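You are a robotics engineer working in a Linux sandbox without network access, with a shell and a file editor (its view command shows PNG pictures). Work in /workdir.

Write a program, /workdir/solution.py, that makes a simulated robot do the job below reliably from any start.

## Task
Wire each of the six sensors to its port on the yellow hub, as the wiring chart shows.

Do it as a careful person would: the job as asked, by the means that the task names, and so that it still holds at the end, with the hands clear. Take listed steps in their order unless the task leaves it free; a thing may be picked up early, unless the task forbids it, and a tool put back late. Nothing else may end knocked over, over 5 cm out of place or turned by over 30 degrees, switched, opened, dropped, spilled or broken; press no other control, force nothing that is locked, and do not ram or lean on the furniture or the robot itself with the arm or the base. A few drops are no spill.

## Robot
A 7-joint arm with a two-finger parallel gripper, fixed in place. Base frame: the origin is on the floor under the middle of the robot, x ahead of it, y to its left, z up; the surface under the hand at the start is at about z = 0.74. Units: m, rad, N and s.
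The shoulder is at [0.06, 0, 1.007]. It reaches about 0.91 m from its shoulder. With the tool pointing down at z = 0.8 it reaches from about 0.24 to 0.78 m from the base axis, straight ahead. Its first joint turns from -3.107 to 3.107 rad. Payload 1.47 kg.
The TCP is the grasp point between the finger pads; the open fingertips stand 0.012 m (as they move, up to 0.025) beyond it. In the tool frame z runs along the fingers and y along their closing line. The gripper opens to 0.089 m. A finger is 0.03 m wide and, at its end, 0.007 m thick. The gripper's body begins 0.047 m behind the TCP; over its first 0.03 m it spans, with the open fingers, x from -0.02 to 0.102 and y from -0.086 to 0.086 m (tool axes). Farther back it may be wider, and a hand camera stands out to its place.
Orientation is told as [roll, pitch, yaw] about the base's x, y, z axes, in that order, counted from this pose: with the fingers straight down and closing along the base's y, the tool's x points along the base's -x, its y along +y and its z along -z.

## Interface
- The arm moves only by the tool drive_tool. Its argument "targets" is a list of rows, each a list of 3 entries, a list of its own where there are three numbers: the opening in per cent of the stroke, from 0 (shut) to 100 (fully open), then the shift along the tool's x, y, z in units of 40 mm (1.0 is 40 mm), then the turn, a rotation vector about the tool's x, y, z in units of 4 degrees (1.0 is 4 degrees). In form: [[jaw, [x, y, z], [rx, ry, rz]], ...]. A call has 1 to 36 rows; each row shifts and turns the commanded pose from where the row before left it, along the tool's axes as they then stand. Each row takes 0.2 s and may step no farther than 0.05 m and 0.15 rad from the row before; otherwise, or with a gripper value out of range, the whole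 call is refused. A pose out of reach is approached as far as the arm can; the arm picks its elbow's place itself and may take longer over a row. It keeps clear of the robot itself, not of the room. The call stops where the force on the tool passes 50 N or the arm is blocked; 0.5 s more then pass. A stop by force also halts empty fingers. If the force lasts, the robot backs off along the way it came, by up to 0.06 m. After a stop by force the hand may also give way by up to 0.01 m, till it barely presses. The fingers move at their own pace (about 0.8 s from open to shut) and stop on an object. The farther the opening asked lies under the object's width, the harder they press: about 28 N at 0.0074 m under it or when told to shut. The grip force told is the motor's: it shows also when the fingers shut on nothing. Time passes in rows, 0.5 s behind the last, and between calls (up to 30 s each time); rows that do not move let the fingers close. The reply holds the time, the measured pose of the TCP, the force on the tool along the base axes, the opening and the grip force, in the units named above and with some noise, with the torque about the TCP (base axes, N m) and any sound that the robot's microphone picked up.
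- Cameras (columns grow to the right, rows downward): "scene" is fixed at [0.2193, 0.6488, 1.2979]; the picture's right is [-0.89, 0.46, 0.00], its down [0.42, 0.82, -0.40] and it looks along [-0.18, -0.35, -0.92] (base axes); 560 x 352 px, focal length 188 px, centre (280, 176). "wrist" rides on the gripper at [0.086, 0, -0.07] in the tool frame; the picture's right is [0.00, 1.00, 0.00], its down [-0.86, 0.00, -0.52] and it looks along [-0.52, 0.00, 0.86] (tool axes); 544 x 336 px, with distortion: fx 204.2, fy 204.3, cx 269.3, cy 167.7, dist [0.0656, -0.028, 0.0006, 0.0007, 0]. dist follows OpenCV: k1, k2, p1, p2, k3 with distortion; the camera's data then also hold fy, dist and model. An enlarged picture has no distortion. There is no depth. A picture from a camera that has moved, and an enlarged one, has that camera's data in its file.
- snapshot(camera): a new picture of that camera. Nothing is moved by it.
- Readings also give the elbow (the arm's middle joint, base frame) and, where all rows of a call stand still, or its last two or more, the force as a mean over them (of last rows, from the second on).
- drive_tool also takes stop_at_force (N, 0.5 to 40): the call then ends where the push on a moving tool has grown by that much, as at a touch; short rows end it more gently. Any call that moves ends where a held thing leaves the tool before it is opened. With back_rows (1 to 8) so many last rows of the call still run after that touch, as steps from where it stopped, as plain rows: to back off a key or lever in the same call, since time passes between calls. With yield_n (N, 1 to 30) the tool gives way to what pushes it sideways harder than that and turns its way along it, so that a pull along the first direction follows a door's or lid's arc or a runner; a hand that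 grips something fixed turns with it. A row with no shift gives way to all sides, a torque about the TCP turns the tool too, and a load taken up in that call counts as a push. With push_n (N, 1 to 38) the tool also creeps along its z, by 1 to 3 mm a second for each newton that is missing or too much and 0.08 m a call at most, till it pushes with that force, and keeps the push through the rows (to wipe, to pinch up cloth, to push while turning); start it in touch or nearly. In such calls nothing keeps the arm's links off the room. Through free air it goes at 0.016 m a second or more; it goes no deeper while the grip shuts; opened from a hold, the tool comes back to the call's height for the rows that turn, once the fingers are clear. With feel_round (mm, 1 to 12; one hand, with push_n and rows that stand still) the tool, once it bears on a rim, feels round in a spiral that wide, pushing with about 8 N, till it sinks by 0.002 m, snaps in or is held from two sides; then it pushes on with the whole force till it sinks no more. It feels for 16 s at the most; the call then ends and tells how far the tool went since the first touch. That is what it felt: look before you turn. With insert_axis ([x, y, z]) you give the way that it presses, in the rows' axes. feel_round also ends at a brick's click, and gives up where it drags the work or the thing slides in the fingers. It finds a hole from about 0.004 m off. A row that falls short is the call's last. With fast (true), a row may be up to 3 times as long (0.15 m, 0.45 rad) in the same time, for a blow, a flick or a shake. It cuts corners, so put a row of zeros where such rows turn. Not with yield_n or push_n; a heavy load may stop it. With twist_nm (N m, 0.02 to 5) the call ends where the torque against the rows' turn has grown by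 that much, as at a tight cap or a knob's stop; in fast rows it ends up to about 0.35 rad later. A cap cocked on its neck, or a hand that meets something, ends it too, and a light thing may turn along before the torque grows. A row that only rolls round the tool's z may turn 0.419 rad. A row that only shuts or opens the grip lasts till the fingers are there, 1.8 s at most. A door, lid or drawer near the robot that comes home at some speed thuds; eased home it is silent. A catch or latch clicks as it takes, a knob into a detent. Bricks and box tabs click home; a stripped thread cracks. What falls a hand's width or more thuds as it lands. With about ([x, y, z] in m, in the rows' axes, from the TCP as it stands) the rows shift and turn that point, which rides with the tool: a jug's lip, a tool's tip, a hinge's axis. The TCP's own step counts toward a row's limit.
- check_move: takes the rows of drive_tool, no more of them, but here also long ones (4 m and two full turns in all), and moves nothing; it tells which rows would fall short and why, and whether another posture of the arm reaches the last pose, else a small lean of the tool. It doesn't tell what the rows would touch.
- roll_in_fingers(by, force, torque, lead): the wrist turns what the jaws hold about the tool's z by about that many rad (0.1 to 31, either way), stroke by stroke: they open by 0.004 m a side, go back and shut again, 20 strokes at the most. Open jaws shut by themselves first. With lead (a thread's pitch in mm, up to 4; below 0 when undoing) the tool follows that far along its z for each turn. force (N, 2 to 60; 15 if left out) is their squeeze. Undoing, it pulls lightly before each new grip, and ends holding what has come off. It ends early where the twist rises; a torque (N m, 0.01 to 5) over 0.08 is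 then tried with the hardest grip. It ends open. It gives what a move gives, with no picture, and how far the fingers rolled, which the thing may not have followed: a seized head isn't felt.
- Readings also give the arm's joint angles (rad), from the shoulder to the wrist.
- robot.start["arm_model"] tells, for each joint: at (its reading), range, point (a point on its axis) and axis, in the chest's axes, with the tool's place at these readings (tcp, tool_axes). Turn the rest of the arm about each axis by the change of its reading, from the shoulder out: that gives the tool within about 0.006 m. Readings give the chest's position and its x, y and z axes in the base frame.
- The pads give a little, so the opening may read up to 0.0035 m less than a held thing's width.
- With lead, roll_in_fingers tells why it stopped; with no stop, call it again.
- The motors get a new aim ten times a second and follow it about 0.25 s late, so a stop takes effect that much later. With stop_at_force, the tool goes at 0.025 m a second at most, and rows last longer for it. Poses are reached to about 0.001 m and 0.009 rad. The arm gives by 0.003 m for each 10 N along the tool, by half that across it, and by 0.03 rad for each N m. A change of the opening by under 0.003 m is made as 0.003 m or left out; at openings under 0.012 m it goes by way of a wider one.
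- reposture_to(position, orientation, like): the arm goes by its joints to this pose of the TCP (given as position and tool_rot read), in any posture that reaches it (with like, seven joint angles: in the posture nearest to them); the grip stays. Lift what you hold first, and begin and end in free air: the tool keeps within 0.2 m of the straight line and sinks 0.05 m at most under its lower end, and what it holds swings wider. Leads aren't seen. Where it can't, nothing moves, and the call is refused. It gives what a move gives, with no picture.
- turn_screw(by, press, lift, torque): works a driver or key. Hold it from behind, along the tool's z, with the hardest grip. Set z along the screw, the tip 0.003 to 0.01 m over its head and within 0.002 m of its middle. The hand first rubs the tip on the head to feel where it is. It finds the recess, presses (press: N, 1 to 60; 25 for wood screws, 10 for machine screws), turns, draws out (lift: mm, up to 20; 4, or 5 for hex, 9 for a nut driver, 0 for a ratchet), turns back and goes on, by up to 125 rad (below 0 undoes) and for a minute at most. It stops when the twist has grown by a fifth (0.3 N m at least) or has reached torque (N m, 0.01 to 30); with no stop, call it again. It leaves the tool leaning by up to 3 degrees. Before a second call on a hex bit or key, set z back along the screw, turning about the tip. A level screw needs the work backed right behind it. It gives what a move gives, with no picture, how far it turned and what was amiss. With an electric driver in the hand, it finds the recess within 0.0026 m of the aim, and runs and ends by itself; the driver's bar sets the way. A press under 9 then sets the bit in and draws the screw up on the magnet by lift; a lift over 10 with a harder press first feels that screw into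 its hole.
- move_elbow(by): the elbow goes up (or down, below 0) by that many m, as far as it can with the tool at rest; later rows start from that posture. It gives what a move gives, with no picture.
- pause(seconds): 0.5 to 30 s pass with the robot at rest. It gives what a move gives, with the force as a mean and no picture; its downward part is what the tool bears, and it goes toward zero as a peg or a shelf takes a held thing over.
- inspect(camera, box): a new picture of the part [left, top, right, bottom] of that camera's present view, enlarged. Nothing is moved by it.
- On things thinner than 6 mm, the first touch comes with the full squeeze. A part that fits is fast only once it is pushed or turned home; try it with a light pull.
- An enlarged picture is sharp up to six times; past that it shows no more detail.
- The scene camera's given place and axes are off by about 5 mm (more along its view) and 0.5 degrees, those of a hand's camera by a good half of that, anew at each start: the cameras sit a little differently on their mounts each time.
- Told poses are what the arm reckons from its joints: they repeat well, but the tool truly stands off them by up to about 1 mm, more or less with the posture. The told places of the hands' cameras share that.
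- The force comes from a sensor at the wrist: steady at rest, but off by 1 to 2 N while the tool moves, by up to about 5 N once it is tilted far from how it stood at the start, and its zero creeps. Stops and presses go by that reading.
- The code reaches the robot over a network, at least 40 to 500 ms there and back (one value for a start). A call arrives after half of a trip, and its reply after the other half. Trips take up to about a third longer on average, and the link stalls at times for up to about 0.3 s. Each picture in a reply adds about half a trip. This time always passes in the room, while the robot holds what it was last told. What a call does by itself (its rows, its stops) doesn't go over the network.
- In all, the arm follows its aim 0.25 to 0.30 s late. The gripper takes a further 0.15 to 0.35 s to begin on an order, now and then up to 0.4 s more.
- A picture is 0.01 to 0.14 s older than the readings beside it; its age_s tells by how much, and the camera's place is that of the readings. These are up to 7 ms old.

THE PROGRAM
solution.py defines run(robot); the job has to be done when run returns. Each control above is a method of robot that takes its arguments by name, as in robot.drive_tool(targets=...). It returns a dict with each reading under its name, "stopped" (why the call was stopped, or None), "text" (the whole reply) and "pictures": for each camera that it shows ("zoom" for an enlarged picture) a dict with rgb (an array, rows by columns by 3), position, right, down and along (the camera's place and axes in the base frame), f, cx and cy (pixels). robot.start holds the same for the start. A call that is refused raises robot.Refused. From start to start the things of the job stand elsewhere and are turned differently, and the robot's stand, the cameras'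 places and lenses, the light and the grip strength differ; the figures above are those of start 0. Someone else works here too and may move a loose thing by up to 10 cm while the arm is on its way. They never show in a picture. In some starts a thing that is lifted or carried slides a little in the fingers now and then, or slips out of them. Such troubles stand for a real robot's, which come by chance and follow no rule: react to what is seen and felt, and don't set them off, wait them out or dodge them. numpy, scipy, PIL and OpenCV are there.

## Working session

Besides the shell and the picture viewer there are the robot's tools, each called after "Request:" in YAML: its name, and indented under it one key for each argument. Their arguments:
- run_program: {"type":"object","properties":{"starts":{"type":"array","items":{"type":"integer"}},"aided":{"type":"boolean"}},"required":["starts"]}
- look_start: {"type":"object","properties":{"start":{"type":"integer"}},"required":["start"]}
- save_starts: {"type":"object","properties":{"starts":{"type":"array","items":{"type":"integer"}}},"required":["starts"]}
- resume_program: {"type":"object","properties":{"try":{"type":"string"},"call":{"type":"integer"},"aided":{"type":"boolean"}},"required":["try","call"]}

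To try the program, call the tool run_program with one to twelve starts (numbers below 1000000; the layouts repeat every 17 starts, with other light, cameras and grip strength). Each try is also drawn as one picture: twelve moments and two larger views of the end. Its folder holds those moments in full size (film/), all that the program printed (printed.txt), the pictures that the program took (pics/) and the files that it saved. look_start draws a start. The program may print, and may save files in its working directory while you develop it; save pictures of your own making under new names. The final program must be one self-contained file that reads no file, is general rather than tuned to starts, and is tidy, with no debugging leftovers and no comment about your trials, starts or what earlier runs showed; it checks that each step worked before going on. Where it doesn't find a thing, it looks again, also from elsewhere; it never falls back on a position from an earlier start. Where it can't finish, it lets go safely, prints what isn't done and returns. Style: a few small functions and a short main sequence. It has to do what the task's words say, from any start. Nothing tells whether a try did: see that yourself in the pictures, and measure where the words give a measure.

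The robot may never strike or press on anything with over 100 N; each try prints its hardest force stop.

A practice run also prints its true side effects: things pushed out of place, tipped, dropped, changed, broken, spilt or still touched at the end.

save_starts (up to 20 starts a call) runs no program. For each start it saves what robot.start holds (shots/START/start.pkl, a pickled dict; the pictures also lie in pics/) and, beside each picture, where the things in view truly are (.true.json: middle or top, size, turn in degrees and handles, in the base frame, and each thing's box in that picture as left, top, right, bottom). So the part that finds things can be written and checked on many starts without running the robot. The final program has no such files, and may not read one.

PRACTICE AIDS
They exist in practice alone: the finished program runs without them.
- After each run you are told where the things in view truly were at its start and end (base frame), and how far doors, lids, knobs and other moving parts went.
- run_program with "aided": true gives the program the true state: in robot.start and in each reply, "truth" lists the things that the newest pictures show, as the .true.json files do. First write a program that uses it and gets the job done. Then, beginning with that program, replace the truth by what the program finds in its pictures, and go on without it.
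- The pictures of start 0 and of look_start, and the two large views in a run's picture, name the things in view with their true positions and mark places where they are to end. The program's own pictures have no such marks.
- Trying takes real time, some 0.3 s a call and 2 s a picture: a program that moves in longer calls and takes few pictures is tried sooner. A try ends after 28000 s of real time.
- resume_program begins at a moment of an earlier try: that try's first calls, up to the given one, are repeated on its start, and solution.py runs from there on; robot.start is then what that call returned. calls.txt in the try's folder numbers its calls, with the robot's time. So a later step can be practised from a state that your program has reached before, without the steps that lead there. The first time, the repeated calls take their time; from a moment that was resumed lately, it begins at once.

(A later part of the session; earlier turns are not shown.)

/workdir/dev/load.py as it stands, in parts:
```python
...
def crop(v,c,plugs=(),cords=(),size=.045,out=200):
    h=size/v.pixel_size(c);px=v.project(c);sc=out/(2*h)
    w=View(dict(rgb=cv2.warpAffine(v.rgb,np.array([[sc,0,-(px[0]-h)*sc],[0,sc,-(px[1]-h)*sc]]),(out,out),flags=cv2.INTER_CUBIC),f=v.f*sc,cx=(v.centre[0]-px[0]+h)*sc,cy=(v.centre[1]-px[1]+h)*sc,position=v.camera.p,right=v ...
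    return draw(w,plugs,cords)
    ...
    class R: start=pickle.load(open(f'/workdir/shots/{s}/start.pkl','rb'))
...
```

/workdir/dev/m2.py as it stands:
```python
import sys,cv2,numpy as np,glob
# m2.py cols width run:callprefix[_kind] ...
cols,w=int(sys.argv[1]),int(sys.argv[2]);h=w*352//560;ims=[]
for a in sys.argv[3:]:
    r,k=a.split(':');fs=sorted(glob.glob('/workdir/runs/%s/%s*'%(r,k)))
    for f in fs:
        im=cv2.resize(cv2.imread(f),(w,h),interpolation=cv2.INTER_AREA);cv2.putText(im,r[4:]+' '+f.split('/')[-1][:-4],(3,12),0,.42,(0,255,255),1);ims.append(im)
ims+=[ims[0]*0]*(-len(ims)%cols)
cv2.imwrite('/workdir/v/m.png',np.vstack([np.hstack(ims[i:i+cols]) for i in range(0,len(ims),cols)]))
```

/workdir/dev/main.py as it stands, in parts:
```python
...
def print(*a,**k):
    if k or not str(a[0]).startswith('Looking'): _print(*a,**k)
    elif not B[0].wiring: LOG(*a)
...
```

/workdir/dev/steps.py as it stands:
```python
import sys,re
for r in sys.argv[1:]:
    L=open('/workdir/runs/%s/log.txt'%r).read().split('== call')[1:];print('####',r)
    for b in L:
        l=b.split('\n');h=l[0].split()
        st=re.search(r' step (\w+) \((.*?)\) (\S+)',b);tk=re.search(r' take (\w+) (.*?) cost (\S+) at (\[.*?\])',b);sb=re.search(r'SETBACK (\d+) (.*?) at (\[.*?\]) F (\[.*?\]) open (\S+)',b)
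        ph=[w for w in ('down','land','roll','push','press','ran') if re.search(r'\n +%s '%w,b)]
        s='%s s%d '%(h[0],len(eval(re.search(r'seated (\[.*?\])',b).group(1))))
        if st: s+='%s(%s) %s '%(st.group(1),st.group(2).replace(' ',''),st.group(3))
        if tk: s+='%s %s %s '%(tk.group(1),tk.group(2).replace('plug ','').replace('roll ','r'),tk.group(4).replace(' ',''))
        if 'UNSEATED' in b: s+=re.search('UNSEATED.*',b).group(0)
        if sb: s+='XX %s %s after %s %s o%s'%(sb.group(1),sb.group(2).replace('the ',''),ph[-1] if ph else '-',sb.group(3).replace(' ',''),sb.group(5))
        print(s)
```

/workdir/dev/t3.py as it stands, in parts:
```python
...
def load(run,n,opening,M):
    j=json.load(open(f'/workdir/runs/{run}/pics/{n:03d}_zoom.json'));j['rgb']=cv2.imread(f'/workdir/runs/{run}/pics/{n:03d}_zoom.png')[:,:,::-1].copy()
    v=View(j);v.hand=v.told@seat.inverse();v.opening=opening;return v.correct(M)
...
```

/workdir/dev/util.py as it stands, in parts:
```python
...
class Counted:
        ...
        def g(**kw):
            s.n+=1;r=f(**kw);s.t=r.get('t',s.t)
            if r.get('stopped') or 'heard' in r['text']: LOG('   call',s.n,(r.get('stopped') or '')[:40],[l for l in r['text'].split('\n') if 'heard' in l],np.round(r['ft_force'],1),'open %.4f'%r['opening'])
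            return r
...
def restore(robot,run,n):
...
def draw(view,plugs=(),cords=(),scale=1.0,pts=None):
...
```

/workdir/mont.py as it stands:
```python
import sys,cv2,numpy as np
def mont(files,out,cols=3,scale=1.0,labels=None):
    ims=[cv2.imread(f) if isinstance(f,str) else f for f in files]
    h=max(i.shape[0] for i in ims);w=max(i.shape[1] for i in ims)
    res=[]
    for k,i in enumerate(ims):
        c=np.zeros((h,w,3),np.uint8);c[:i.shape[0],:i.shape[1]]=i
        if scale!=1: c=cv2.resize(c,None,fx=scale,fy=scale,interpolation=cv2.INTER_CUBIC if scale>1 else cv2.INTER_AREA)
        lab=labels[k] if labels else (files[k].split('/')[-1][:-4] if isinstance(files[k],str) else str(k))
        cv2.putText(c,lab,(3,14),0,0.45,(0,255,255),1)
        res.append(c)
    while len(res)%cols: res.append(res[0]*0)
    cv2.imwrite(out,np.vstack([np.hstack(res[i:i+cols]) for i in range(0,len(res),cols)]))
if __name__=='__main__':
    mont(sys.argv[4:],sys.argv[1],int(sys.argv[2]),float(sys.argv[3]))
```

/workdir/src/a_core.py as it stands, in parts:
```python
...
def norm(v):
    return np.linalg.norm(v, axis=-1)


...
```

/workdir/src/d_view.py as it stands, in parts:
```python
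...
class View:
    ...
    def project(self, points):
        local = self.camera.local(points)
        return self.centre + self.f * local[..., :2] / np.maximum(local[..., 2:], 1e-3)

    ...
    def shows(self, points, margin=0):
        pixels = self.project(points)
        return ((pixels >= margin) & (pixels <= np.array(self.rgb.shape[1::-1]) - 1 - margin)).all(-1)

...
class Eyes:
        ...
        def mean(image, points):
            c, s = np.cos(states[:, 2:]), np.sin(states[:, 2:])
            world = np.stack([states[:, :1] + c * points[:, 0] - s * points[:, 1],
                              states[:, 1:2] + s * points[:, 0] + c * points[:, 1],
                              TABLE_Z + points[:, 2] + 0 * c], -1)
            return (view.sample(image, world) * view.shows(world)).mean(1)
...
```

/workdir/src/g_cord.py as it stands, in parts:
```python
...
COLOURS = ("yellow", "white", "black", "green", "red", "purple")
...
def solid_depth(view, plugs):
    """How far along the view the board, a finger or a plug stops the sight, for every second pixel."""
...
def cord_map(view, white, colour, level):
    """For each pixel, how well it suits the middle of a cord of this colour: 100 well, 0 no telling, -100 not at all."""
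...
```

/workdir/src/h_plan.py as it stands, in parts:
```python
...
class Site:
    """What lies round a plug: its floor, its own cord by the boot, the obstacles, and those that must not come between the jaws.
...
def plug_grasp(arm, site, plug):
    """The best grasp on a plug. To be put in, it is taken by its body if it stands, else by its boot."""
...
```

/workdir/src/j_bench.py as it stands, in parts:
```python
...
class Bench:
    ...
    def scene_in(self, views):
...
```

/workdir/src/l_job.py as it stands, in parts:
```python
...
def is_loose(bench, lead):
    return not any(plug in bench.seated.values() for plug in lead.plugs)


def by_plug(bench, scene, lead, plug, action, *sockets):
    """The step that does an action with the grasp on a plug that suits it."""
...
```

View /workdir/v/m.png

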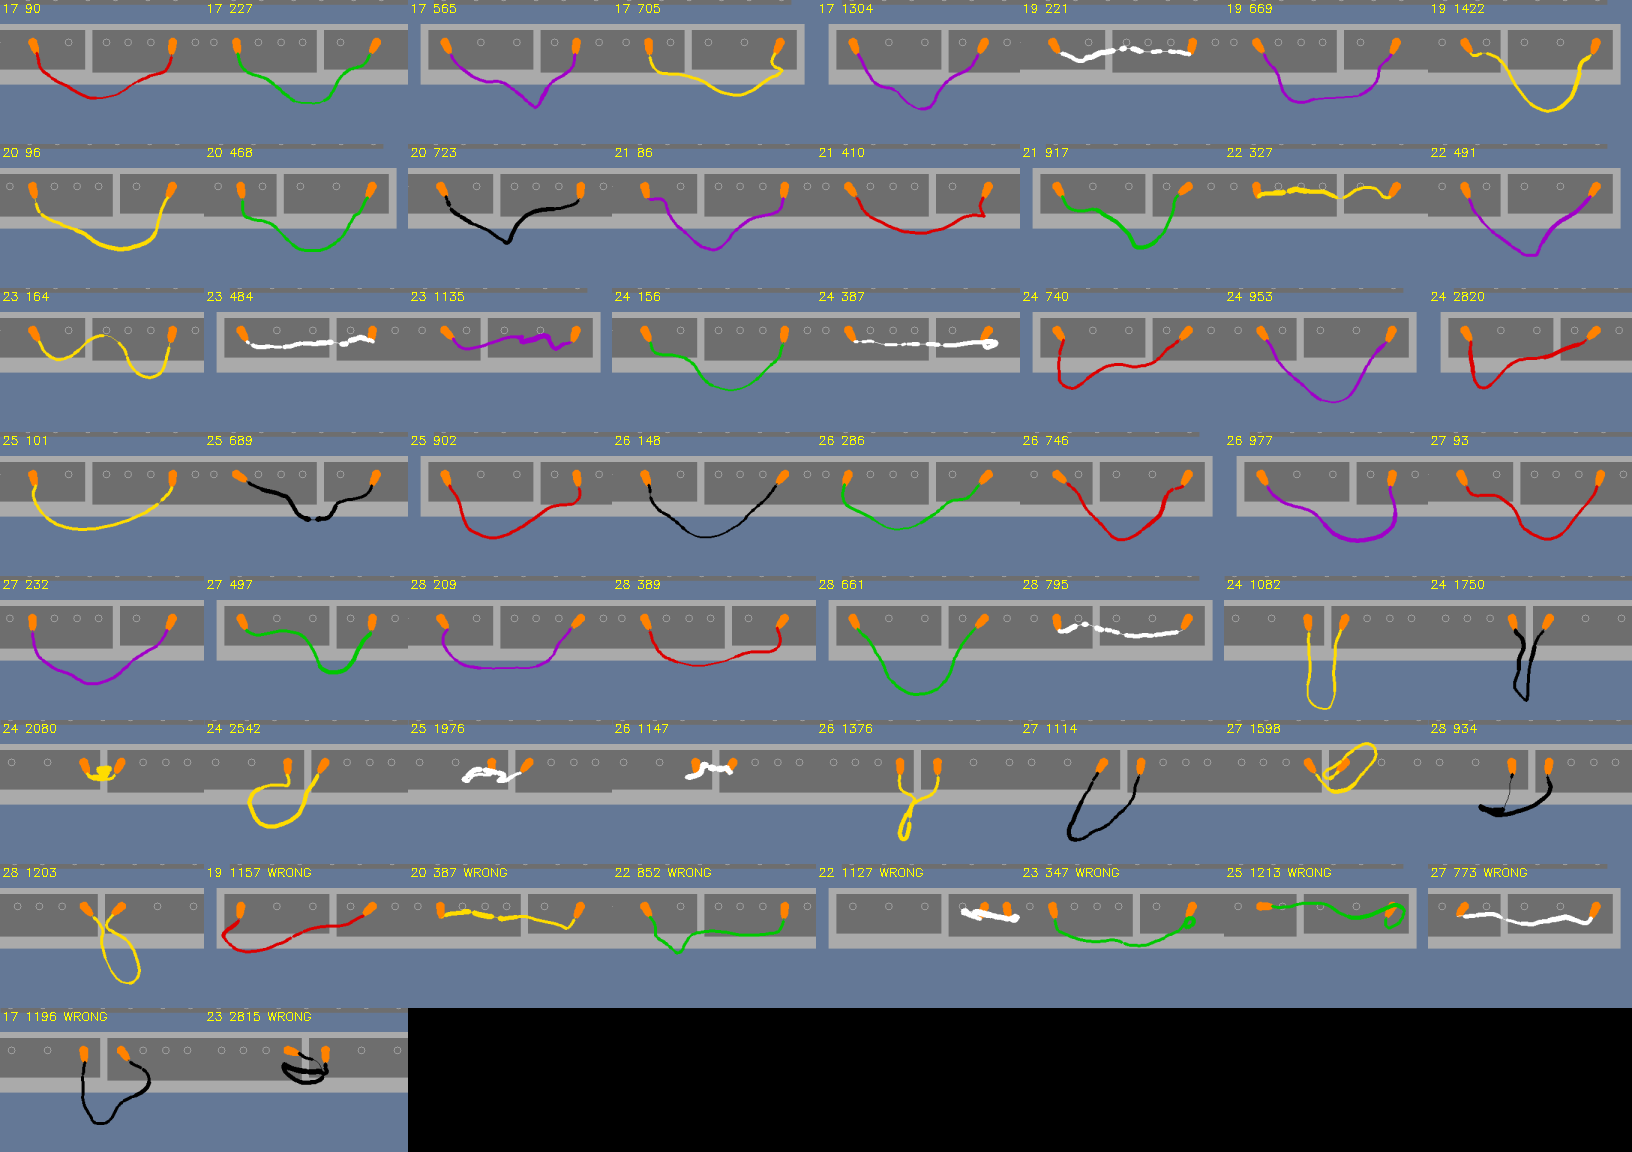

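```bash
cd /workdir; cat src/g_cord.py; ls dev/t*.py | tr '\n' ' '
```

```text
# ---------------------------------------------------------------- tracing cords

COLOURS = ("yellow", "white", "black", "green", "red", "purple")
YELLOW, WHITE, BLACK, GREEN, RED, PURPLE, GREY, ORANGE, BLUE = range(9)
# Tints as (log red over green, log blue over both), against the white of the labels.
TINTS = ((YELLOW, 0.2, -1.0), (GREEN, -0.5, -0.1), (RED, 0.95, -0.5), (RED, 0.65, -0.3), (PURPLE, 0.35, 0.4),
         (GREY, 0.0, 0.0), (GREY, 0.15, -0.25), (ORANGE, 0.8, -0.9), (ORANGE, 0.5, -0.5), (BLUE, -0.14, 0.27))
CORD_STEP = 5 * MM
BENDS = np.array([[0.0, 0.0]] + [[size * np.cos(a), size * np.sin(a)] for k, size in enumerate((0.15, 0.35, 0.7))
                                 for a in (np.arange(6) + k / 2) * np.pi / 3])


def label_white(views):
    points = (SENSORS[:, None] + grid(np.linspace(-37, -20, 8), np.linspace(-22, 22, 12), [1]) * MM).reshape(-1, 3)
    return np.percentile(np.vstack([v.sample(v.smooth(), points)[v.sees(points)] for v in views]), 70, axis=0)


def colour_classes(view, white, width):
    """The class of each pixel; width is that of a cord, in pixels."""
    red, green, blue = cv2.split(np.log((view.smooth() + 5) / (white + 5).astype(np.float32)))
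    a, b, light = red - green, blue - (red + green) / 2, (red + green + blue) / 3
    nearest = np.argmin([(a - np.float32(x)) ** 2 + (b - np.float32(y)) ** 2 for _, x, y in TINTS], 0)
    classes = np.array([tint[0] for tint in TINTS], np.uint8)[nearest]
    groove = cv2.morphologyEx(light, cv2.MORPH_BLACKHAT, np.ones((int(2 * width) | 1,) * 2))
    classes[(classes == GREY) & (light > -0.9)] = WHITE
    classes[(classes == GREY) & (light < -1.35)] = BLACK
    classes[np.isin(classes, (GREY, BLUE, YELLOW, ORANGE)) & (green < -1.3) & (red < -1.1) & (groove > 0.3)] = BLACK
    return classes


def solid_depth(view, plugs):
    """How far along the view the board, a finger or a plug stops the sight, for every second pixel."""
    rows, columns = view.rgb.shape[:2]
    x, y = np.meshgrid(np.arange(0.5, columns, 2) - view.centre[0], np.arange(0.5, rows, 2) - view.centre[1])
    rays = np.dstack([x, y, np.full(x.shape, view.f)]) @ view.camera.R.T / view.f
    depth = np.full(x.shape, 9, np.float32)
    for frame, boxes in ((ORIGIN, BLOCKS), (view.hand, finger_boxes(view.opening) + np.array([[-MM], [MM]]))):
        slow = np.moveaxis(1 / (rays @ frame.R + 1e-9), -1, 0).astype(np.float32)
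        for low, high in (boxes - frame.local(view.camera.p)).astype(np.float32):
            a, b = low[:, None, None] * slow, high[:, None, None] * slow
            enter, leave = np.minimum(a, b).max(0), np.maximum(a, b).min(0)
            depth = np.where((enter < leave) & (enter > 0), np.minimum(depth, enter), depth)
    x, y, z = np.moveaxis(view.camera.p + rays * depth[..., None], -1, 0) / MM
    on_board, on_top = (depth < 9) & (z < 47), (np.abs(z - 5) < 0.1) | (np.abs(z - 20.5) < 0.1)
    view.cache["like"] = {WHITE: on_board & (on_top | (x > 60)),
                          BLACK: on_board & ~on_top & ((x > 60) | (np.abs(y) > 116))}
    for plug, corners in itertools.product([p for p in plugs if view.shows(p.p, -50)], RIMS[:4]):
        covered = np.zeros(depth.shape, np.uint8)
        cv2.fillConvexPoly(covered, cv2.convexHull((view.project(plug(corners)) / 2).astype(np.int32)), 1)
        depth[covered > 0] = np.minimum(depth[covered > 0], view.camera.local(plug(corners.mean(0)))[2] - 4 * MM)
    return depth


def cord_map(view, white, colour, level):
    """For each pixel, how well it suits the middle of a cord of this colour: 100 well, 0 no telling, -100 not at all."""
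    width = 2 * CORD_RADIUS * view.f / (view.camera.p[2] - level)
    if "classes" not in view.cache:
        view.cache["classes"] = colour_classes(view, white, width)
    classes = view.cache["classes"]
    own = (classes == colour).astype(np.uint8)
    depth = cv2.distanceTransform(own, cv2.DIST_L2, 3) - cv2.distanceTransform(1 - own, cv2.DIST_L2, 3)
    value = np.clip(cv2.GaussianBlur(depth, (0, 0), 0.8) / (0.4 * width), np.where(classes == BLUE, -1, -0.6), 1)
    value[cv2.morphologyEx(own, cv2.MORPH_OPEN, np.ones((int(1.9 * width) | 1,) * 2)) > 0] = 0
    if colour in view.cache["like"]:
        like = cv2.dilate(cv2.resize(view.cache["like"][colour].astype(np.uint8), own.shape[::-1]), np.ones((3, 3)))
        value[(like > 0) & (value > 0)] *= 0.25
    return np.round(100 * value).astype(np.int8)


def stack(images):
    size = np.max([image.shape for image in images], 0)
    return np.array([np.pad(image, [(0, rest) for rest in size - image.shape]) for image in images])


class CordField:
    """Tells how well points in space suit a cord of one colour, by all views that see them; it lies at about a level."""

    def __init__(self, views, solid, white, colour, level=0.02):
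        self.maps = stack([cord_map(view, white, colour, level) for view in views])
        self.solid, self.ceiling = solid, level + 0.12
        lenses = [np.array([[v.f, 0, v.centre[0] + 0.5], [0, v.f, v.centre[1] + 0.5], [0, 0, 1]]) @ v.camera.R.T for v in views]
        self.lenses = np.array([np.c_[lens, -lens @ v.camera.p] for lens, v in zip(lenses, views)], np.float32)

    def __call__(self, points):
        x, y, z = np.moveaxis(self.lenses @ np.c_[points, np.ones(len(points))].T.astype(np.float32), 1, 0)
        x, y = x / np.maximum(z, MM), y / np.maximum(z, MM)
        v, k = np.nonzero((z > 0.03) & (x >= 0) & (y >= 0) & (x < self.maps.shape[2]) & (y < self.maps.shape[1]))
        x, y = x[v, k].astype(int), y[v, k].astype(int)
        seen = z[v, k] < self.solid[v, y // 2, x // 2] + MM
        value = np.bincount(k, seen * self.maps[v, y, x] / 100, len(points)) / (np.bincount(k, seen, len(points)) + 0.7)
        return value - 1.5 * inside_board(points) - 10 * np.maximum(points[:, 2] - self.ceiling, 0)


def inside_board(points):
    x, y, z = points.T
    inside = z < 0.5 * MM
    for low, high in BLOCKS:
        inside |= (z < high[2]) & (x > low[0]) & (x < high[0]) & (y > low[1]) & (y < high[1])
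    return inside


def trace(field, plug, steps, ends=(), width=250):
    """Follow a cord from a plug's boot, to that of one of the ends if any are given.

    Gives its mean merit, its points and the plug at which it ends."""
    ways = unit(np.c_[np.ones(len(BENDS)), 5 * BENDS]) @ plug.R.T
    points, merit = np.tile(plug(BOOT_END), (len(ways), 1)), np.zeros(len(ways))
    boots = np.array([end(BOOT_END) for end in ends])
    history, best = [], (-np.inf, 0, 0)
    for step in range(steps + (3 if ends else 0)):
        side = unit(np.cross(ways, [0.3, 0.5, 0.81]))[:, None]
        ways = unit(ways[:, None] + BENDS[:, :1] * side + BENDS[:, 1:] * np.cross(ways[:, None], side)).reshape(-1, 3)
        points = np.repeat(points, len(BENDS), 0) + CORD_STEP * ways
        merit = (merit[:, None] - 1.5 * norm(BENDS) ** 2).ravel() + field(points)
        miss = cdist(points, boots).min(1) / CORD_STEP if ends else 0 * merit
        order = np.argsort(2 * np.maximum(miss - 0.9 * max(steps - step, 0) - 1, 0) - merit)[:6 * width]
        cells = np.c_[points[order] / (3 * MM), ways[order] * 2].round().astype(int) @ 61 ** np.arange(6)
        keep = order[np.sort(np.unique(cells, return_index=True)[1])[:width]]
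        points, ways, merit = points[keep], ways[keep], merit[keep]
        history.append((points, keep // len(BENDS)))
        if step >= steps - (4 if ends else 1):
            final = merit - 2.5 * miss[keep]
            best = max(best, (final.max() / (step + 1), step, final.argmax()))
    cord, k = [], best[2]
    for points, parents in history[best[1]::-1]:
        cord, k = [points[k]] + cord, parents[k]
    cord = np.array([plug(BOOT_END)] + cord)
    cord[1:-1] = (cord[:-2] + 2 * cord[1:-1] + cord[2:]) / 4
    return best[0], cord, ends[norm(boots - cord[-1]).argmin()] if ends else None


def boot_fit(field, plug):
    """How well the cord at a plug's boot suits a field's colour, up to 2."""
    return trace(field, plug, 4, width=20)[0] + trace(field, plug, 10, width=30)[0]


class Lead:
    """A cord as points from the first plug to the second, which may not have been found."""

    def __init__(self, colour, plugs, cord, clarity):
        self.colour, self.plugs, self.cord, self.clarity = colour, plugs, cord, clarity

    @property
    def sure(self):
        return np.convolve(self.clarity, np.ones(5) / 5, "same")

    def begin_at(self, plug):
        if plug is not self.plugs[0]:
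            self.plugs, self.cord, self.clarity = self.plugs[::-1], self.cord[::-1], self.clarity[::-1]


def find_leads(views, white, plugs, known):
    """Trace the cords from plug to plug, the clearest first; of some plugs the cord's colour is known."""
    solid = stack([solid_depth(view, plugs) for view in views])
    fields = {colour: CordField(views, solid, white, colour) for colour in range(len(COLOURS))}
    fit = {(plug, colour): 9 * (known[plug] == colour) if plug in known else boot_fit(field, plug)
           for plug in plugs for colour, field in fields.items()}
    plugs, leads, steps = list(plugs), [], round(CORD_LENGTH / CORD_STEP)
    for paired, least in ((True, 0.45), (True, 0.15), (False, 0.0)):
        if not plugs or not fields:
            break
        slots, traces = list(fields) * 2, []
        for row, column in zip(*linear_sum_assignment([[-fit[plug, colour] for colour in slots] for plug in plugs])):
            plug, colour = plugs[row], slots[column]
            sure = {end for end in known if known[end] == colour}
            ends = [end for end in plugs if paired and end is not plug and norm(end.p - plug.p) < CORD_LENGTH + 0.04
                    and {plug, end} & set(known) == sure]
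            if ends or (not paired and {plug} & set(known) == sure):
                traces.append((*trace(fields[colour], plug, steps, ends), plug, colour))
        for merit, cord, end, plug, colour in sorted(traces, key=lambda t: -t[0]):
            own = [plug, end] if paired else [plug]
            if merit > least and colour in fields and all(p in plugs for p in own):
                leads.append(Lead(colour, own, cord, fields.pop(colour)(cord)))
                plugs = [p for p in plugs if p not in own]
    return leads
dev/t1.py dev/t10.py dev/t11.py dev/t12.py dev/t13.py dev/t14.py dev/t15.py dev/t16.py dev/t17.py dev/t18.py dev/t19.py dev/t2.py dev/t20.py dev/t21.py dev/t22.py dev/t23.py dev/t24.py dev/t25.py dev/t26.py dev/t27.py dev/t28.py dev/t29.py dev/t3.py dev/t30.py dev/t31.py dev/t32.py dev/t33.py dev/t34.py dev/t35.py dev/t36.py dev/t37.py dev/t38.py dev/t39.py dev/t4.py dev/t40.py dev/t41.py dev/t5.py dev/t6.py dev/t7.py dev/t8.py dev/t9.py 
```

```bash
cd /workdir; cat > dev/t42.py <<'E'
# run,call,colour,x,y : views with trace and the cord map
exec(open('/workdir/dev/load.py').read());_crop=crop;exec(open('/workdir/dev/util.py').read())
rows=[]
for a in sys.argv[1:]:
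    run,n,col,x,y=a.split(',');b,sc=restore(None,run,int(n));c=np.array([float(x),float(y),.04]);col=int(col)
    leads=[l for l in sc.leads if l.colour==col]
    if 'RE' in os.environ: leads=[l for l in b.scene_in(sc.views).leads if l.colour==col]
    print([(round(l.clarity.mean(),2),len(l.cord),len(l.plugs)) for l in leads])
    vs=sorted([v for v in sc.views if v.shows(c,40)],key=lambda v:norm(v.project(c)-[272,168]))[:3]
    A,B=[],[]
    for v in vs:
        solid_depth(v,sc.plugs);m=cord_map(v,b.white,col,.02)
        A.append(draw(v,[],[l.cord for l in leads]));B.append(np.dstack([np.clip(m.astype(int)*1.27+128,0,255).astype(np.uint8)]*3))
    rows+=[np.hstack(A),np.hstack(B)]
cv2.imwrite('v/m.png',np.vstack([r[:,:min(q.shape[1] for q in rows)] for r in rows]))
E
python3 dev/t42.py 030_start24,468,1,-0.04,-0.1 030_start23,563,1,-0.04,0.16
```

```text
[(np.float64(0.31), 67, 2)]
[(np.float64(0.36), 68, 2)]
```

View /workdir/v/m.png

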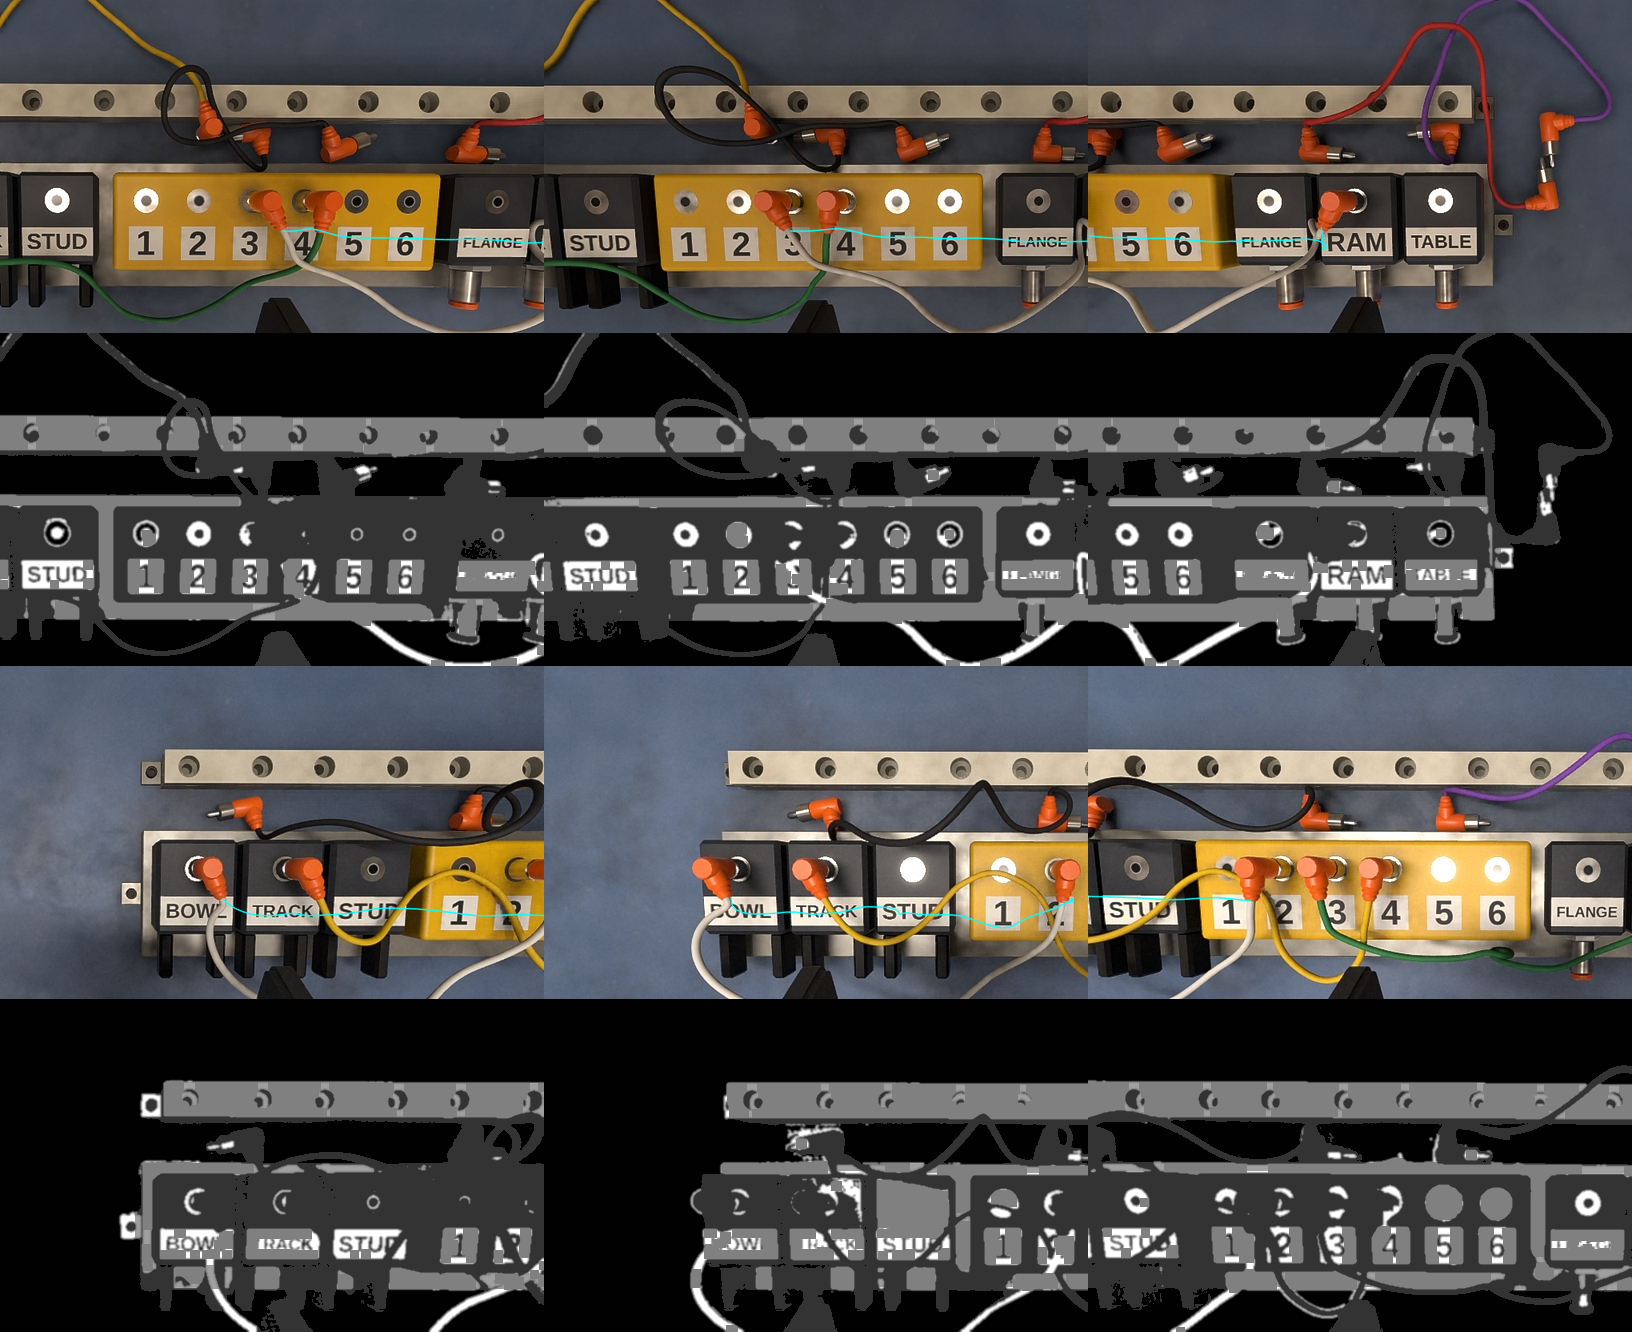

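```bash
cd /workdir; cat > dev/t43.py <<'E'
# costs of plug_in for every loose plug + crop
exec(open('/workdir/dev/load.py').read());_crop=crop;exec(open('/workdir/dev/util.py').read())
tiles=[]
for a in sys.argv[1:]:
    run,n=a.split(',');b,sc=restore(None,run,int(n))
    for lead in sc.leads:
        if not is_loose(b,lead): continue
        s='%s %s %s %.2f'%(run[-2:],n,COLOURS[lead.colour],lead.clarity.mean())
        for p in lead.plugs:
            site=Site(sc,lead,p,None);g=plug_grasp(b.arm,site,p);st=by_plug(b,sc,lead,p,plug_in)
            s+=' | %s cost %.1f grasp %.1f hook %.1f zx %.1f zz %.1f'%((p.p*1e3).round().astype(int),st.cost,g.cost,site.hook,p.R[2,0],p.R[2,2])
        print(s);c=lead.cord.mean(0);v=sorted([v for v in sc.views if v.shows(c,30)],key=lambda v:norm(v.project(c)-[272,168]))[0]
        im=crop(v,c,lead.plugs,[lead.cord],.15,330);cv2.putText(im,s[:16],(2,12),0,.45,(0,255,255));tiles.append(im)
tiles+=[tiles[0]*0]*(-len(tiles)%5)
cv2.imwrite('v/m.png',np.vstack([np.hstack(tiles[i:i+5]) for i in range(0,len(tiles),5)]))
E
python3 dev/t43.py 030_start24,1221 030_start24,1285 030_start24,1345 030_start24,1409 030_start24,1475 030_start24,1536 030_start24,1596 030_start24,1658 030_start25,1292 030_start25,1360 030_start25,1570 030_start25,2054 030_start25,2116 030_start25,2180 030_start23,1989
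```

```text
24 1221 black 0.56 | [-33  90  75] cost 5.2 grasp 3.7 hook 2.3 zx 0.6 zz 0.7 | [-49 185  51] cost 5.0 grasp 3.8 hook 1.3 zx 0.2 zz 0.0
24 1285 black 0.71 | [109 295   6] cost inf grasp inf hook 1.2 zx -0.0 zz 0.0 | [37 67 16] cost inf grasp inf hook 1.6 zx 0.9 zz 0.4
24 1345 black 0.80 | [40 70 17] cost inf grasp inf hook 1.5 zx 0.9 zz 0.4 | [140 308   6] cost inf grasp inf hook 1.2 zx 0.2 zz 0.0
24 1409 black 0.80 | [32 57 30] cost inf grasp inf hook 1.5 zx 0.8 zz 0.5 | [144 273   6] cost inf grasp inf hook 0.9 zx 0.2 zz -0.1
24 1475 black 0.78 | [140 267   7] cost inf grasp inf hook 1.1 zx 0.8 zz -0.0 | [41 25 18] cost inf grasp inf hook 1.4 zx 0.9 zz 0.5
24 1536 black 0.83 | [54 48 16] cost inf grasp inf hook 1.4 zx 0.9 zz 0.3 | [112 304   7] cost inf grasp inf hook 1.1 zx 0.9 zz -0.0
24 1596 black 0.81 | [54 59 14] cost inf grasp inf hook 1.4 zx 0.9 zz 0.2 | [154 293   7] cost inf grasp inf hook 1.3 zx 0.9 zz -0.0
24 1658 black 0.76 | [69 69 27] cost inf grasp inf hook 1.6 zx 0.8 zz -0.1 | [116 251   6] cost 1.5 grasp 1.3 hook 1.2 zx 0.8 zz -0.1
25 1292 white 0.85 | [ 93 -39   8] cost inf grasp inf hook 1.9 zx 1.0 zz 0.1 | [136 264   7] cost inf grasp inf hook 1.8 zx 0.9 zz -0.1
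25 1292 purple 0.80 | [190 144  10] cost inf grasp inf hook 2.5 zx -0.4 zz 0.0 | [221 127   7] cost inf grasp inf hook 2.4 zx -0.2 zz -0.2
25 1360 white 0.84 | [ 139 -141   10] cost inf grasp inf hook 2.6 zx 0.4 zz -0.7 | [148 119   7] cost 3.6 grasp 3.1 hook 1.7 zx -0.2 zz -0.2
25 1360 purple 0.80 | [221 127   7] cost inf grasp inf hook 2.5 zx -0.2 zz -0.2 | [187 141  12] cost inf grasp inf hook 2.6 zx -0.5 zz 0.2
25 1570 white 0.85 | [ 140 -122    7] cost inf grasp inf hook 2.3 zx 1.0 zz 0.1 | [107 176   7] cost inf grasp inf hook 1.4 zx 0.7 zz -0.1
25 1570 purple 0.78 | [221 126   7] cost inf grasp inf hook 2.4 zx -0.3 zz 0.0 | [185 141   9] cost inf grasp inf hook 2.6 zx -0.3 zz 0.0
25 2054 purple 0.74 | [167 265  16] cost inf grasp inf hook 2.6 zx -0.6 zz 0.5 | [199 244   7] cost inf grasp inf hook 2.4 zx -0.2 zz -0.1
25 2116 purple 0.81 | [ 119 -165   16] cost inf grasp inf hook 2.6 zx -0.6 zz 0.4 | [181 -84   6] cost 4.0 grasp 2.4 hook 2.4 zx -0.2 zz -0.1
25 2180 purple 0.81 | [163 176   5] cost inf grasp inf hook 2.5 zx 0.6 zz 0.0 | [146 266   6] cost inf grasp inf hook 2.8 zx 1.0 zz -0.1
23 1989 black 0.84 | [ 145 -172    7] cost inf grasp inf hook 1.7 zx 1.0 zz -0.0 | [219  54  11] cost inf grasp inf hook 2.2 zx -0.4 zz -0.8
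```

View /workdir/v/m.png

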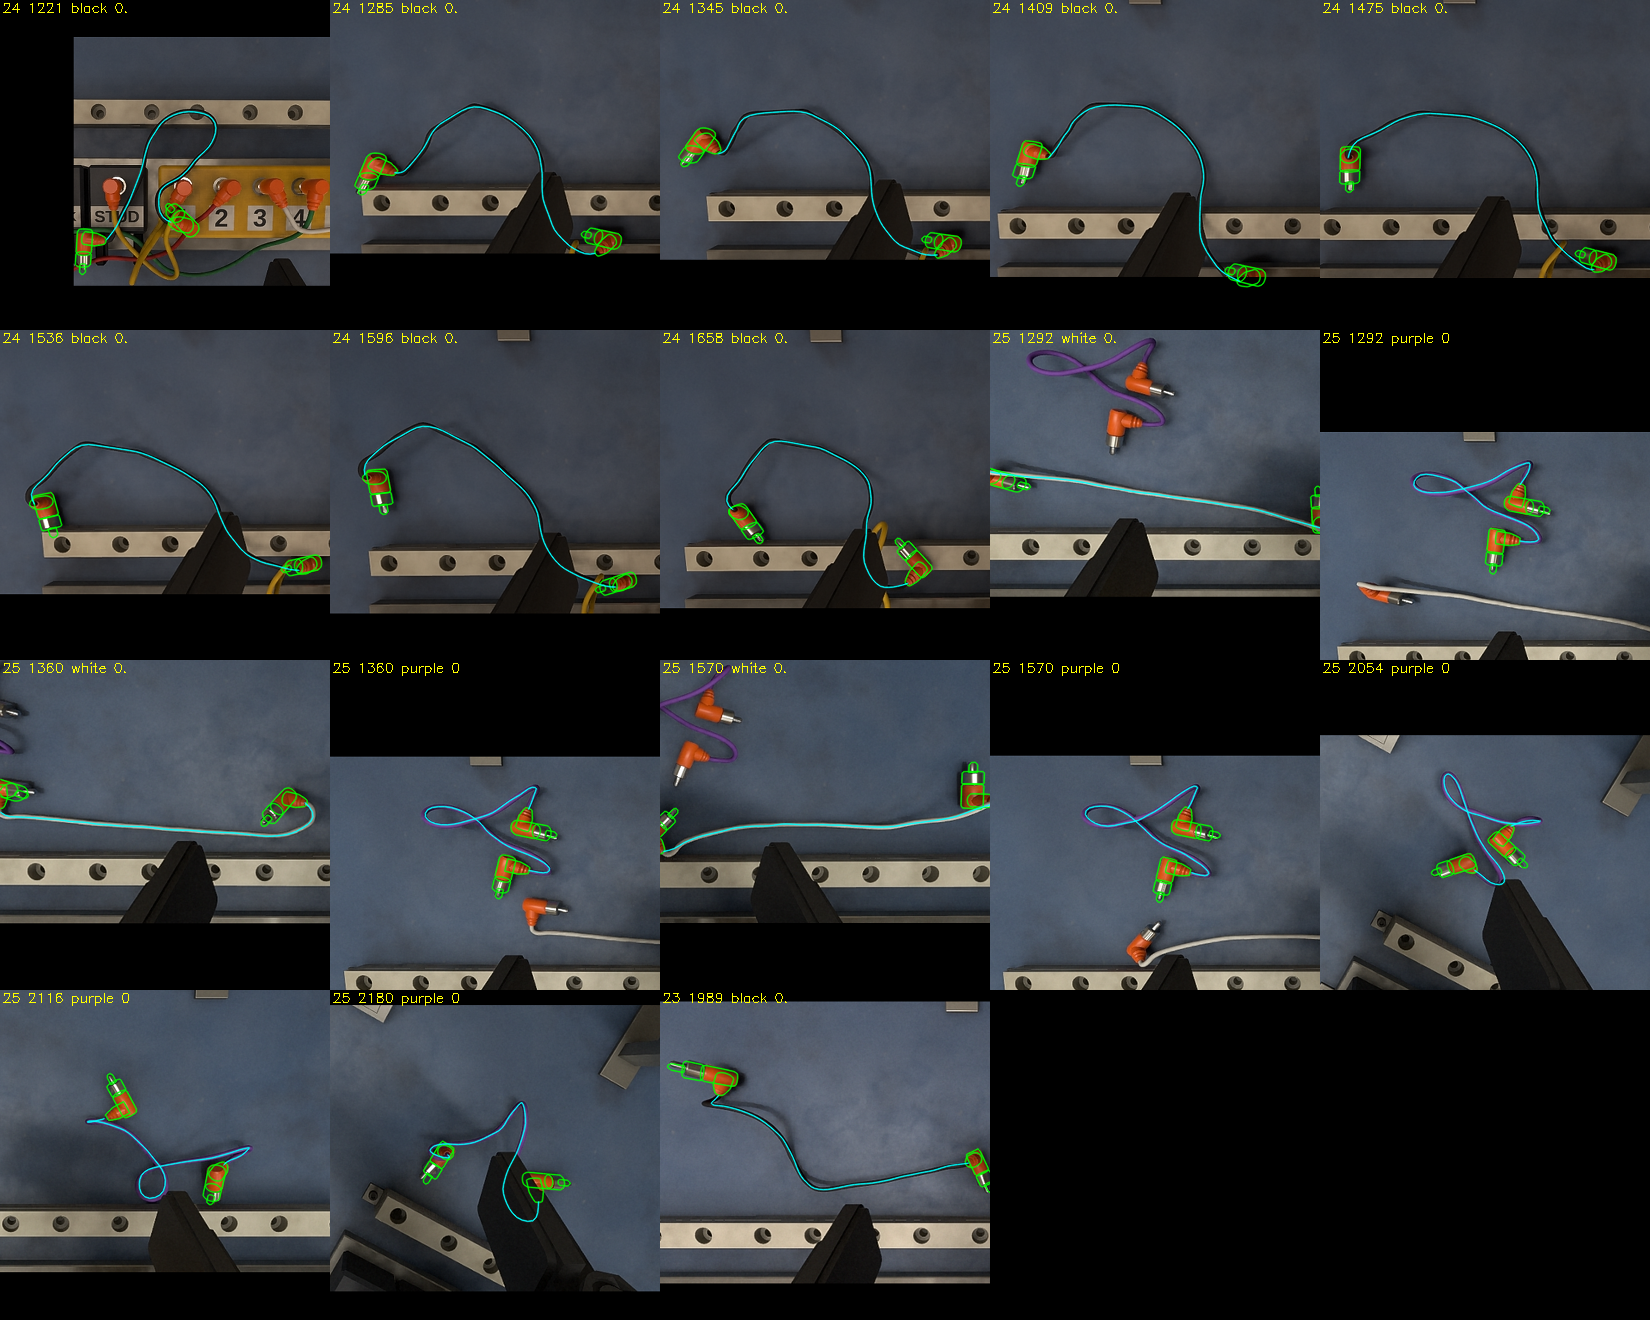

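```bash
cd /workdir; python3 dev/steps.py 030_start27 030_start26 030_start28 | cut -c1-140; python3 dev/m2.py 3 544 030_start27:sk1598 030_start27:d1609 030_start27:d1611 030_start27:d1617 030_start27:d1619 030_start27:d1627
```

```text
#### 030_start27
42 s0 plug_in(3,7) 1.1 red w14 r-0.00 [80,-176,52] 
93 s1 plug_in(7,3) 0.6 red w8 r1.00 [-111,130,38] 
176 s2 plug_in(2,10) 1.5 purple w8 r1.59 [124,-346,27] 
232 s3 plug_in(10,2) 0.5 purple w8 r-1.74 [-100,-88,25] 
315 s4 lay_out() 2.9 green cord 48 [65,5,80] 
375 s4 lay_plug() 3.4 green w14 r-1.65 [147,-262,26] 
443 s4 plug_in(1,6) 2.8 green w8 r-1.84 [136,36,34] 
497 s5 plug_in(6,1) 0.9 green w8 r-0.78 [-160,165,34] 
576 s6 plug_in(4,11) 3.5 white w14 r0.00 [72,123,51] 
622 s7 plug_in(11,4) 1.8 white w8 r1.10 [-176,-287,40] XX 628 fingers did not close on thing after - [-172,-290,42] o0.0
687 s7 bring_over(11,4) 4.6 white cord 50 [-131,-229,44] 
722 s7 straighten(11,4) 2.9 white w8 r0.62 [-212,-277,31] 
773 s7 plug_in(11,4) 1.2 white w8 r-0.67 [-144,218,50] 
862 s8 plug_in(0,8) 6.3 black w8 r-1.65 [-122,-193,26] 
923 s9 straighten(8,0) 1.8 black w8 r-0.93 [-196,273,30] 
964 s9 plug_in(8,0) 0.4 black w8 r-1.47 [-150,349,27] XX 977 plug did not turn after roll [36,158,110] o0.0
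1045 s9 bring_over(8,0) 3.4 black cord 34 [-78,193,102] 
1081 s9 bring_over(8,0) 2.8 black cord 46 [-92,230,87] 
1114 s9 plug_in(8,0) 1.2 black w8 r1.32 [-179,271,36] 
1219 s10 plug_in(5,9) 4.2 yellow w8 r1.68 [-136,-231,25] XX 1230 fingers did not close on thing after - [-131,-224,81] o0.0
1293 s10 plug_in(5,9) 5.4 yellow w8 r1.69 [-137,-231,25] 
1352 s11 straighten(9,5) 4.0 yellow w8 r-1.27 [-105,-57,29] XX 1362 cord caught after down [-104,-61,70] o7.6
1422 s11 bring_over(9,5) 4.8 yellow cord 54 [-137,-100,39] 
1457 s11 straighten(9,5) 1.9 yellow w14 r2.28 [-185,-273,39] 
1491 s11 bring_over(9,5) 4.9 yellow cord 52 [-167,-248,36] 
1525 s11 plug_in(9,5) 0.8 yellow w8 r-1.58 [-191,-308,25] XX 1539 plug did not turn after roll [29,-149,108] o3.1
1598 s11 plug_in(9,5) 1.2 yellow w8 r-1.48 [-174,-305,34] 
#### 030_start26
43 s0 plug_in(3,7) 1.1 black w14 r-0.00 [75,77,52] 
105 s1 straighten(7,3) 2.1 black w8 r1.68 [-132,160,27] 
148 s1 plug_in(7,3) 0.7 black w8 r1.33 [-137,237,30] 
234 s2 plug_in(2,10) 1.3 green w14 r-0.00 [43,-136,50] 
286 s3 plug_in(10,2) 0.8 green w8 r1.52 [-169,-152,37] 
365 s4 plug_in(1,6) 1.4 purple w14 r0.00 [75,-277,51] XX 380 plug has turned in fingers after push [7,53,95] o13.9
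436 s4 plug_in(4,11) 1.9 red w8 r1.68 [147,-297,27] 
489 s5 straighten(11,4) 2.0 red w8 r1.40 [-125,-175,36] XX 495 fingers did not close on thing after - [-126,-173,37] o0.0
550 s5 straighten(11,4) 3.2 red w8 r1.44 [-124,-187,35] 
591 s5 straighten(11,4) 2.1 red w14 r1.54 [-117,-334,24] 
631 s5 bring_over(11,4) 2.8 red cord 48 [-57,-263,85] 
665 s5 plug_in(11,4) 1.2 red w8 r1.61 [-182,-228,33] XX 684 plug has turned in fingers after push [-10,-270,158] o7.9
746 s5 plug_in(11,4) 1.7 red w8 r-1.39 [-155,-246,30] 
827 s6 lay_plug() 3.1 purple w14 r1.61 [120,-15,29] 
896 s6 plug_in(1,6) 1.4 purple w8 r1.01 [106,-47,40] 
944 s7 bring_over(6,1) 2.6 purple cord 52 [-35,104,75] 
977 s7 plug_in(6,1) 0.7 purple w8 r-1.60 [-194,261,24] 
1059 s8 plug_in(0,8) 5.1 white w8 r1.67 [181,119,25] 
1113 s9 straighten(8,0) 4.0 white w8 r1.80 [-112,226,28] 
1147 s9 plug_in(8,0) 0.4 white w8 r1.34 [-222,255,26] 
1230 s10 plug_in(5,9) 5.8 yellow w8 r1.65 [35,343,33] 
1289 s11 plug_in(9,5) 0.3 yellow w8 r1.52 [-172,-279,28] XX 1306 plug has turned in fingers after push [-25,-156,115] o7.9
1376 s11 plug_in(9,5) 0.6 yellow w8 r1.62 [-186,-234,26] 
#### 030_start28
41 s0 lay_out() 1.0 black cord 12 [31,145,77] 
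105 s0 plug_in(3,7) 1.5 purple w8 r1.69 [60,-351,25] 
166 s1 straighten(7,3) 1.5 purple w14 r1.66 [-185,162,25] 
209 s1 plug_in(7,3) 0.5 purple w8 r1.54 [-257,155,25] 
292 s2 plug_in(2,10) 1.4 red w8 r-0.36 [65,-170,48] 
345 s3 straighten(10,2) 1.6 red w14 r1.58 [-159,-190,25] 
389 s3 plug_in(10,2) 0.8 red w8 r1.51 [-148,-234,37] 
466 s4 plug_in(1,6) 1.7 green w8 r1.62 [171,-31,26] 
521 s5 straighten(6,1) 4.2 green w8 r1.75 [-108,220,27] XX 532 thing slipped out after down [-108,217,63] o0.0
588 s5 bring_over(6,1) 4.9 green cord 42 [-111,136,43] 
622 s5 straighten(6,1) 2.9 green w8 r1.73 [-191,236,27] 
661 s5 plug_in(6,1) 0.5 green w8 r1.63 [-177,269,27] 
747 s6 plug_in(4,11) 1.7 white w8 r-0.08 [53,218,56] 
795 s7 plug_in(11,4) 0.4 white w8 r-1.72 [-122,-154,24] 
882 s8 plug_in(0,8) 5.2 black w8 r-1.61 [126,-145,25] 
934 s9 plug_in(8,0) 1.0 black w8 r0.58 [-134,235,32] 
1027 s10 plug_in(5,9) 6.0 yellow w8 r1.59 [75,378,32] 
1085 s11 plug_in(9,5) 0.4 yellow w8 r1.51 [-122,-101,24] XX 1103 cord caught after push [-16,-155,105] o7.9
1164 s11 straighten(9,5) 1.8 yellow w8 r1.22 [-144,-130,30] 
1203 s11 plug_in(9,5) 0.6 yellow w8 r1.61 [-149,-340,29] 
```

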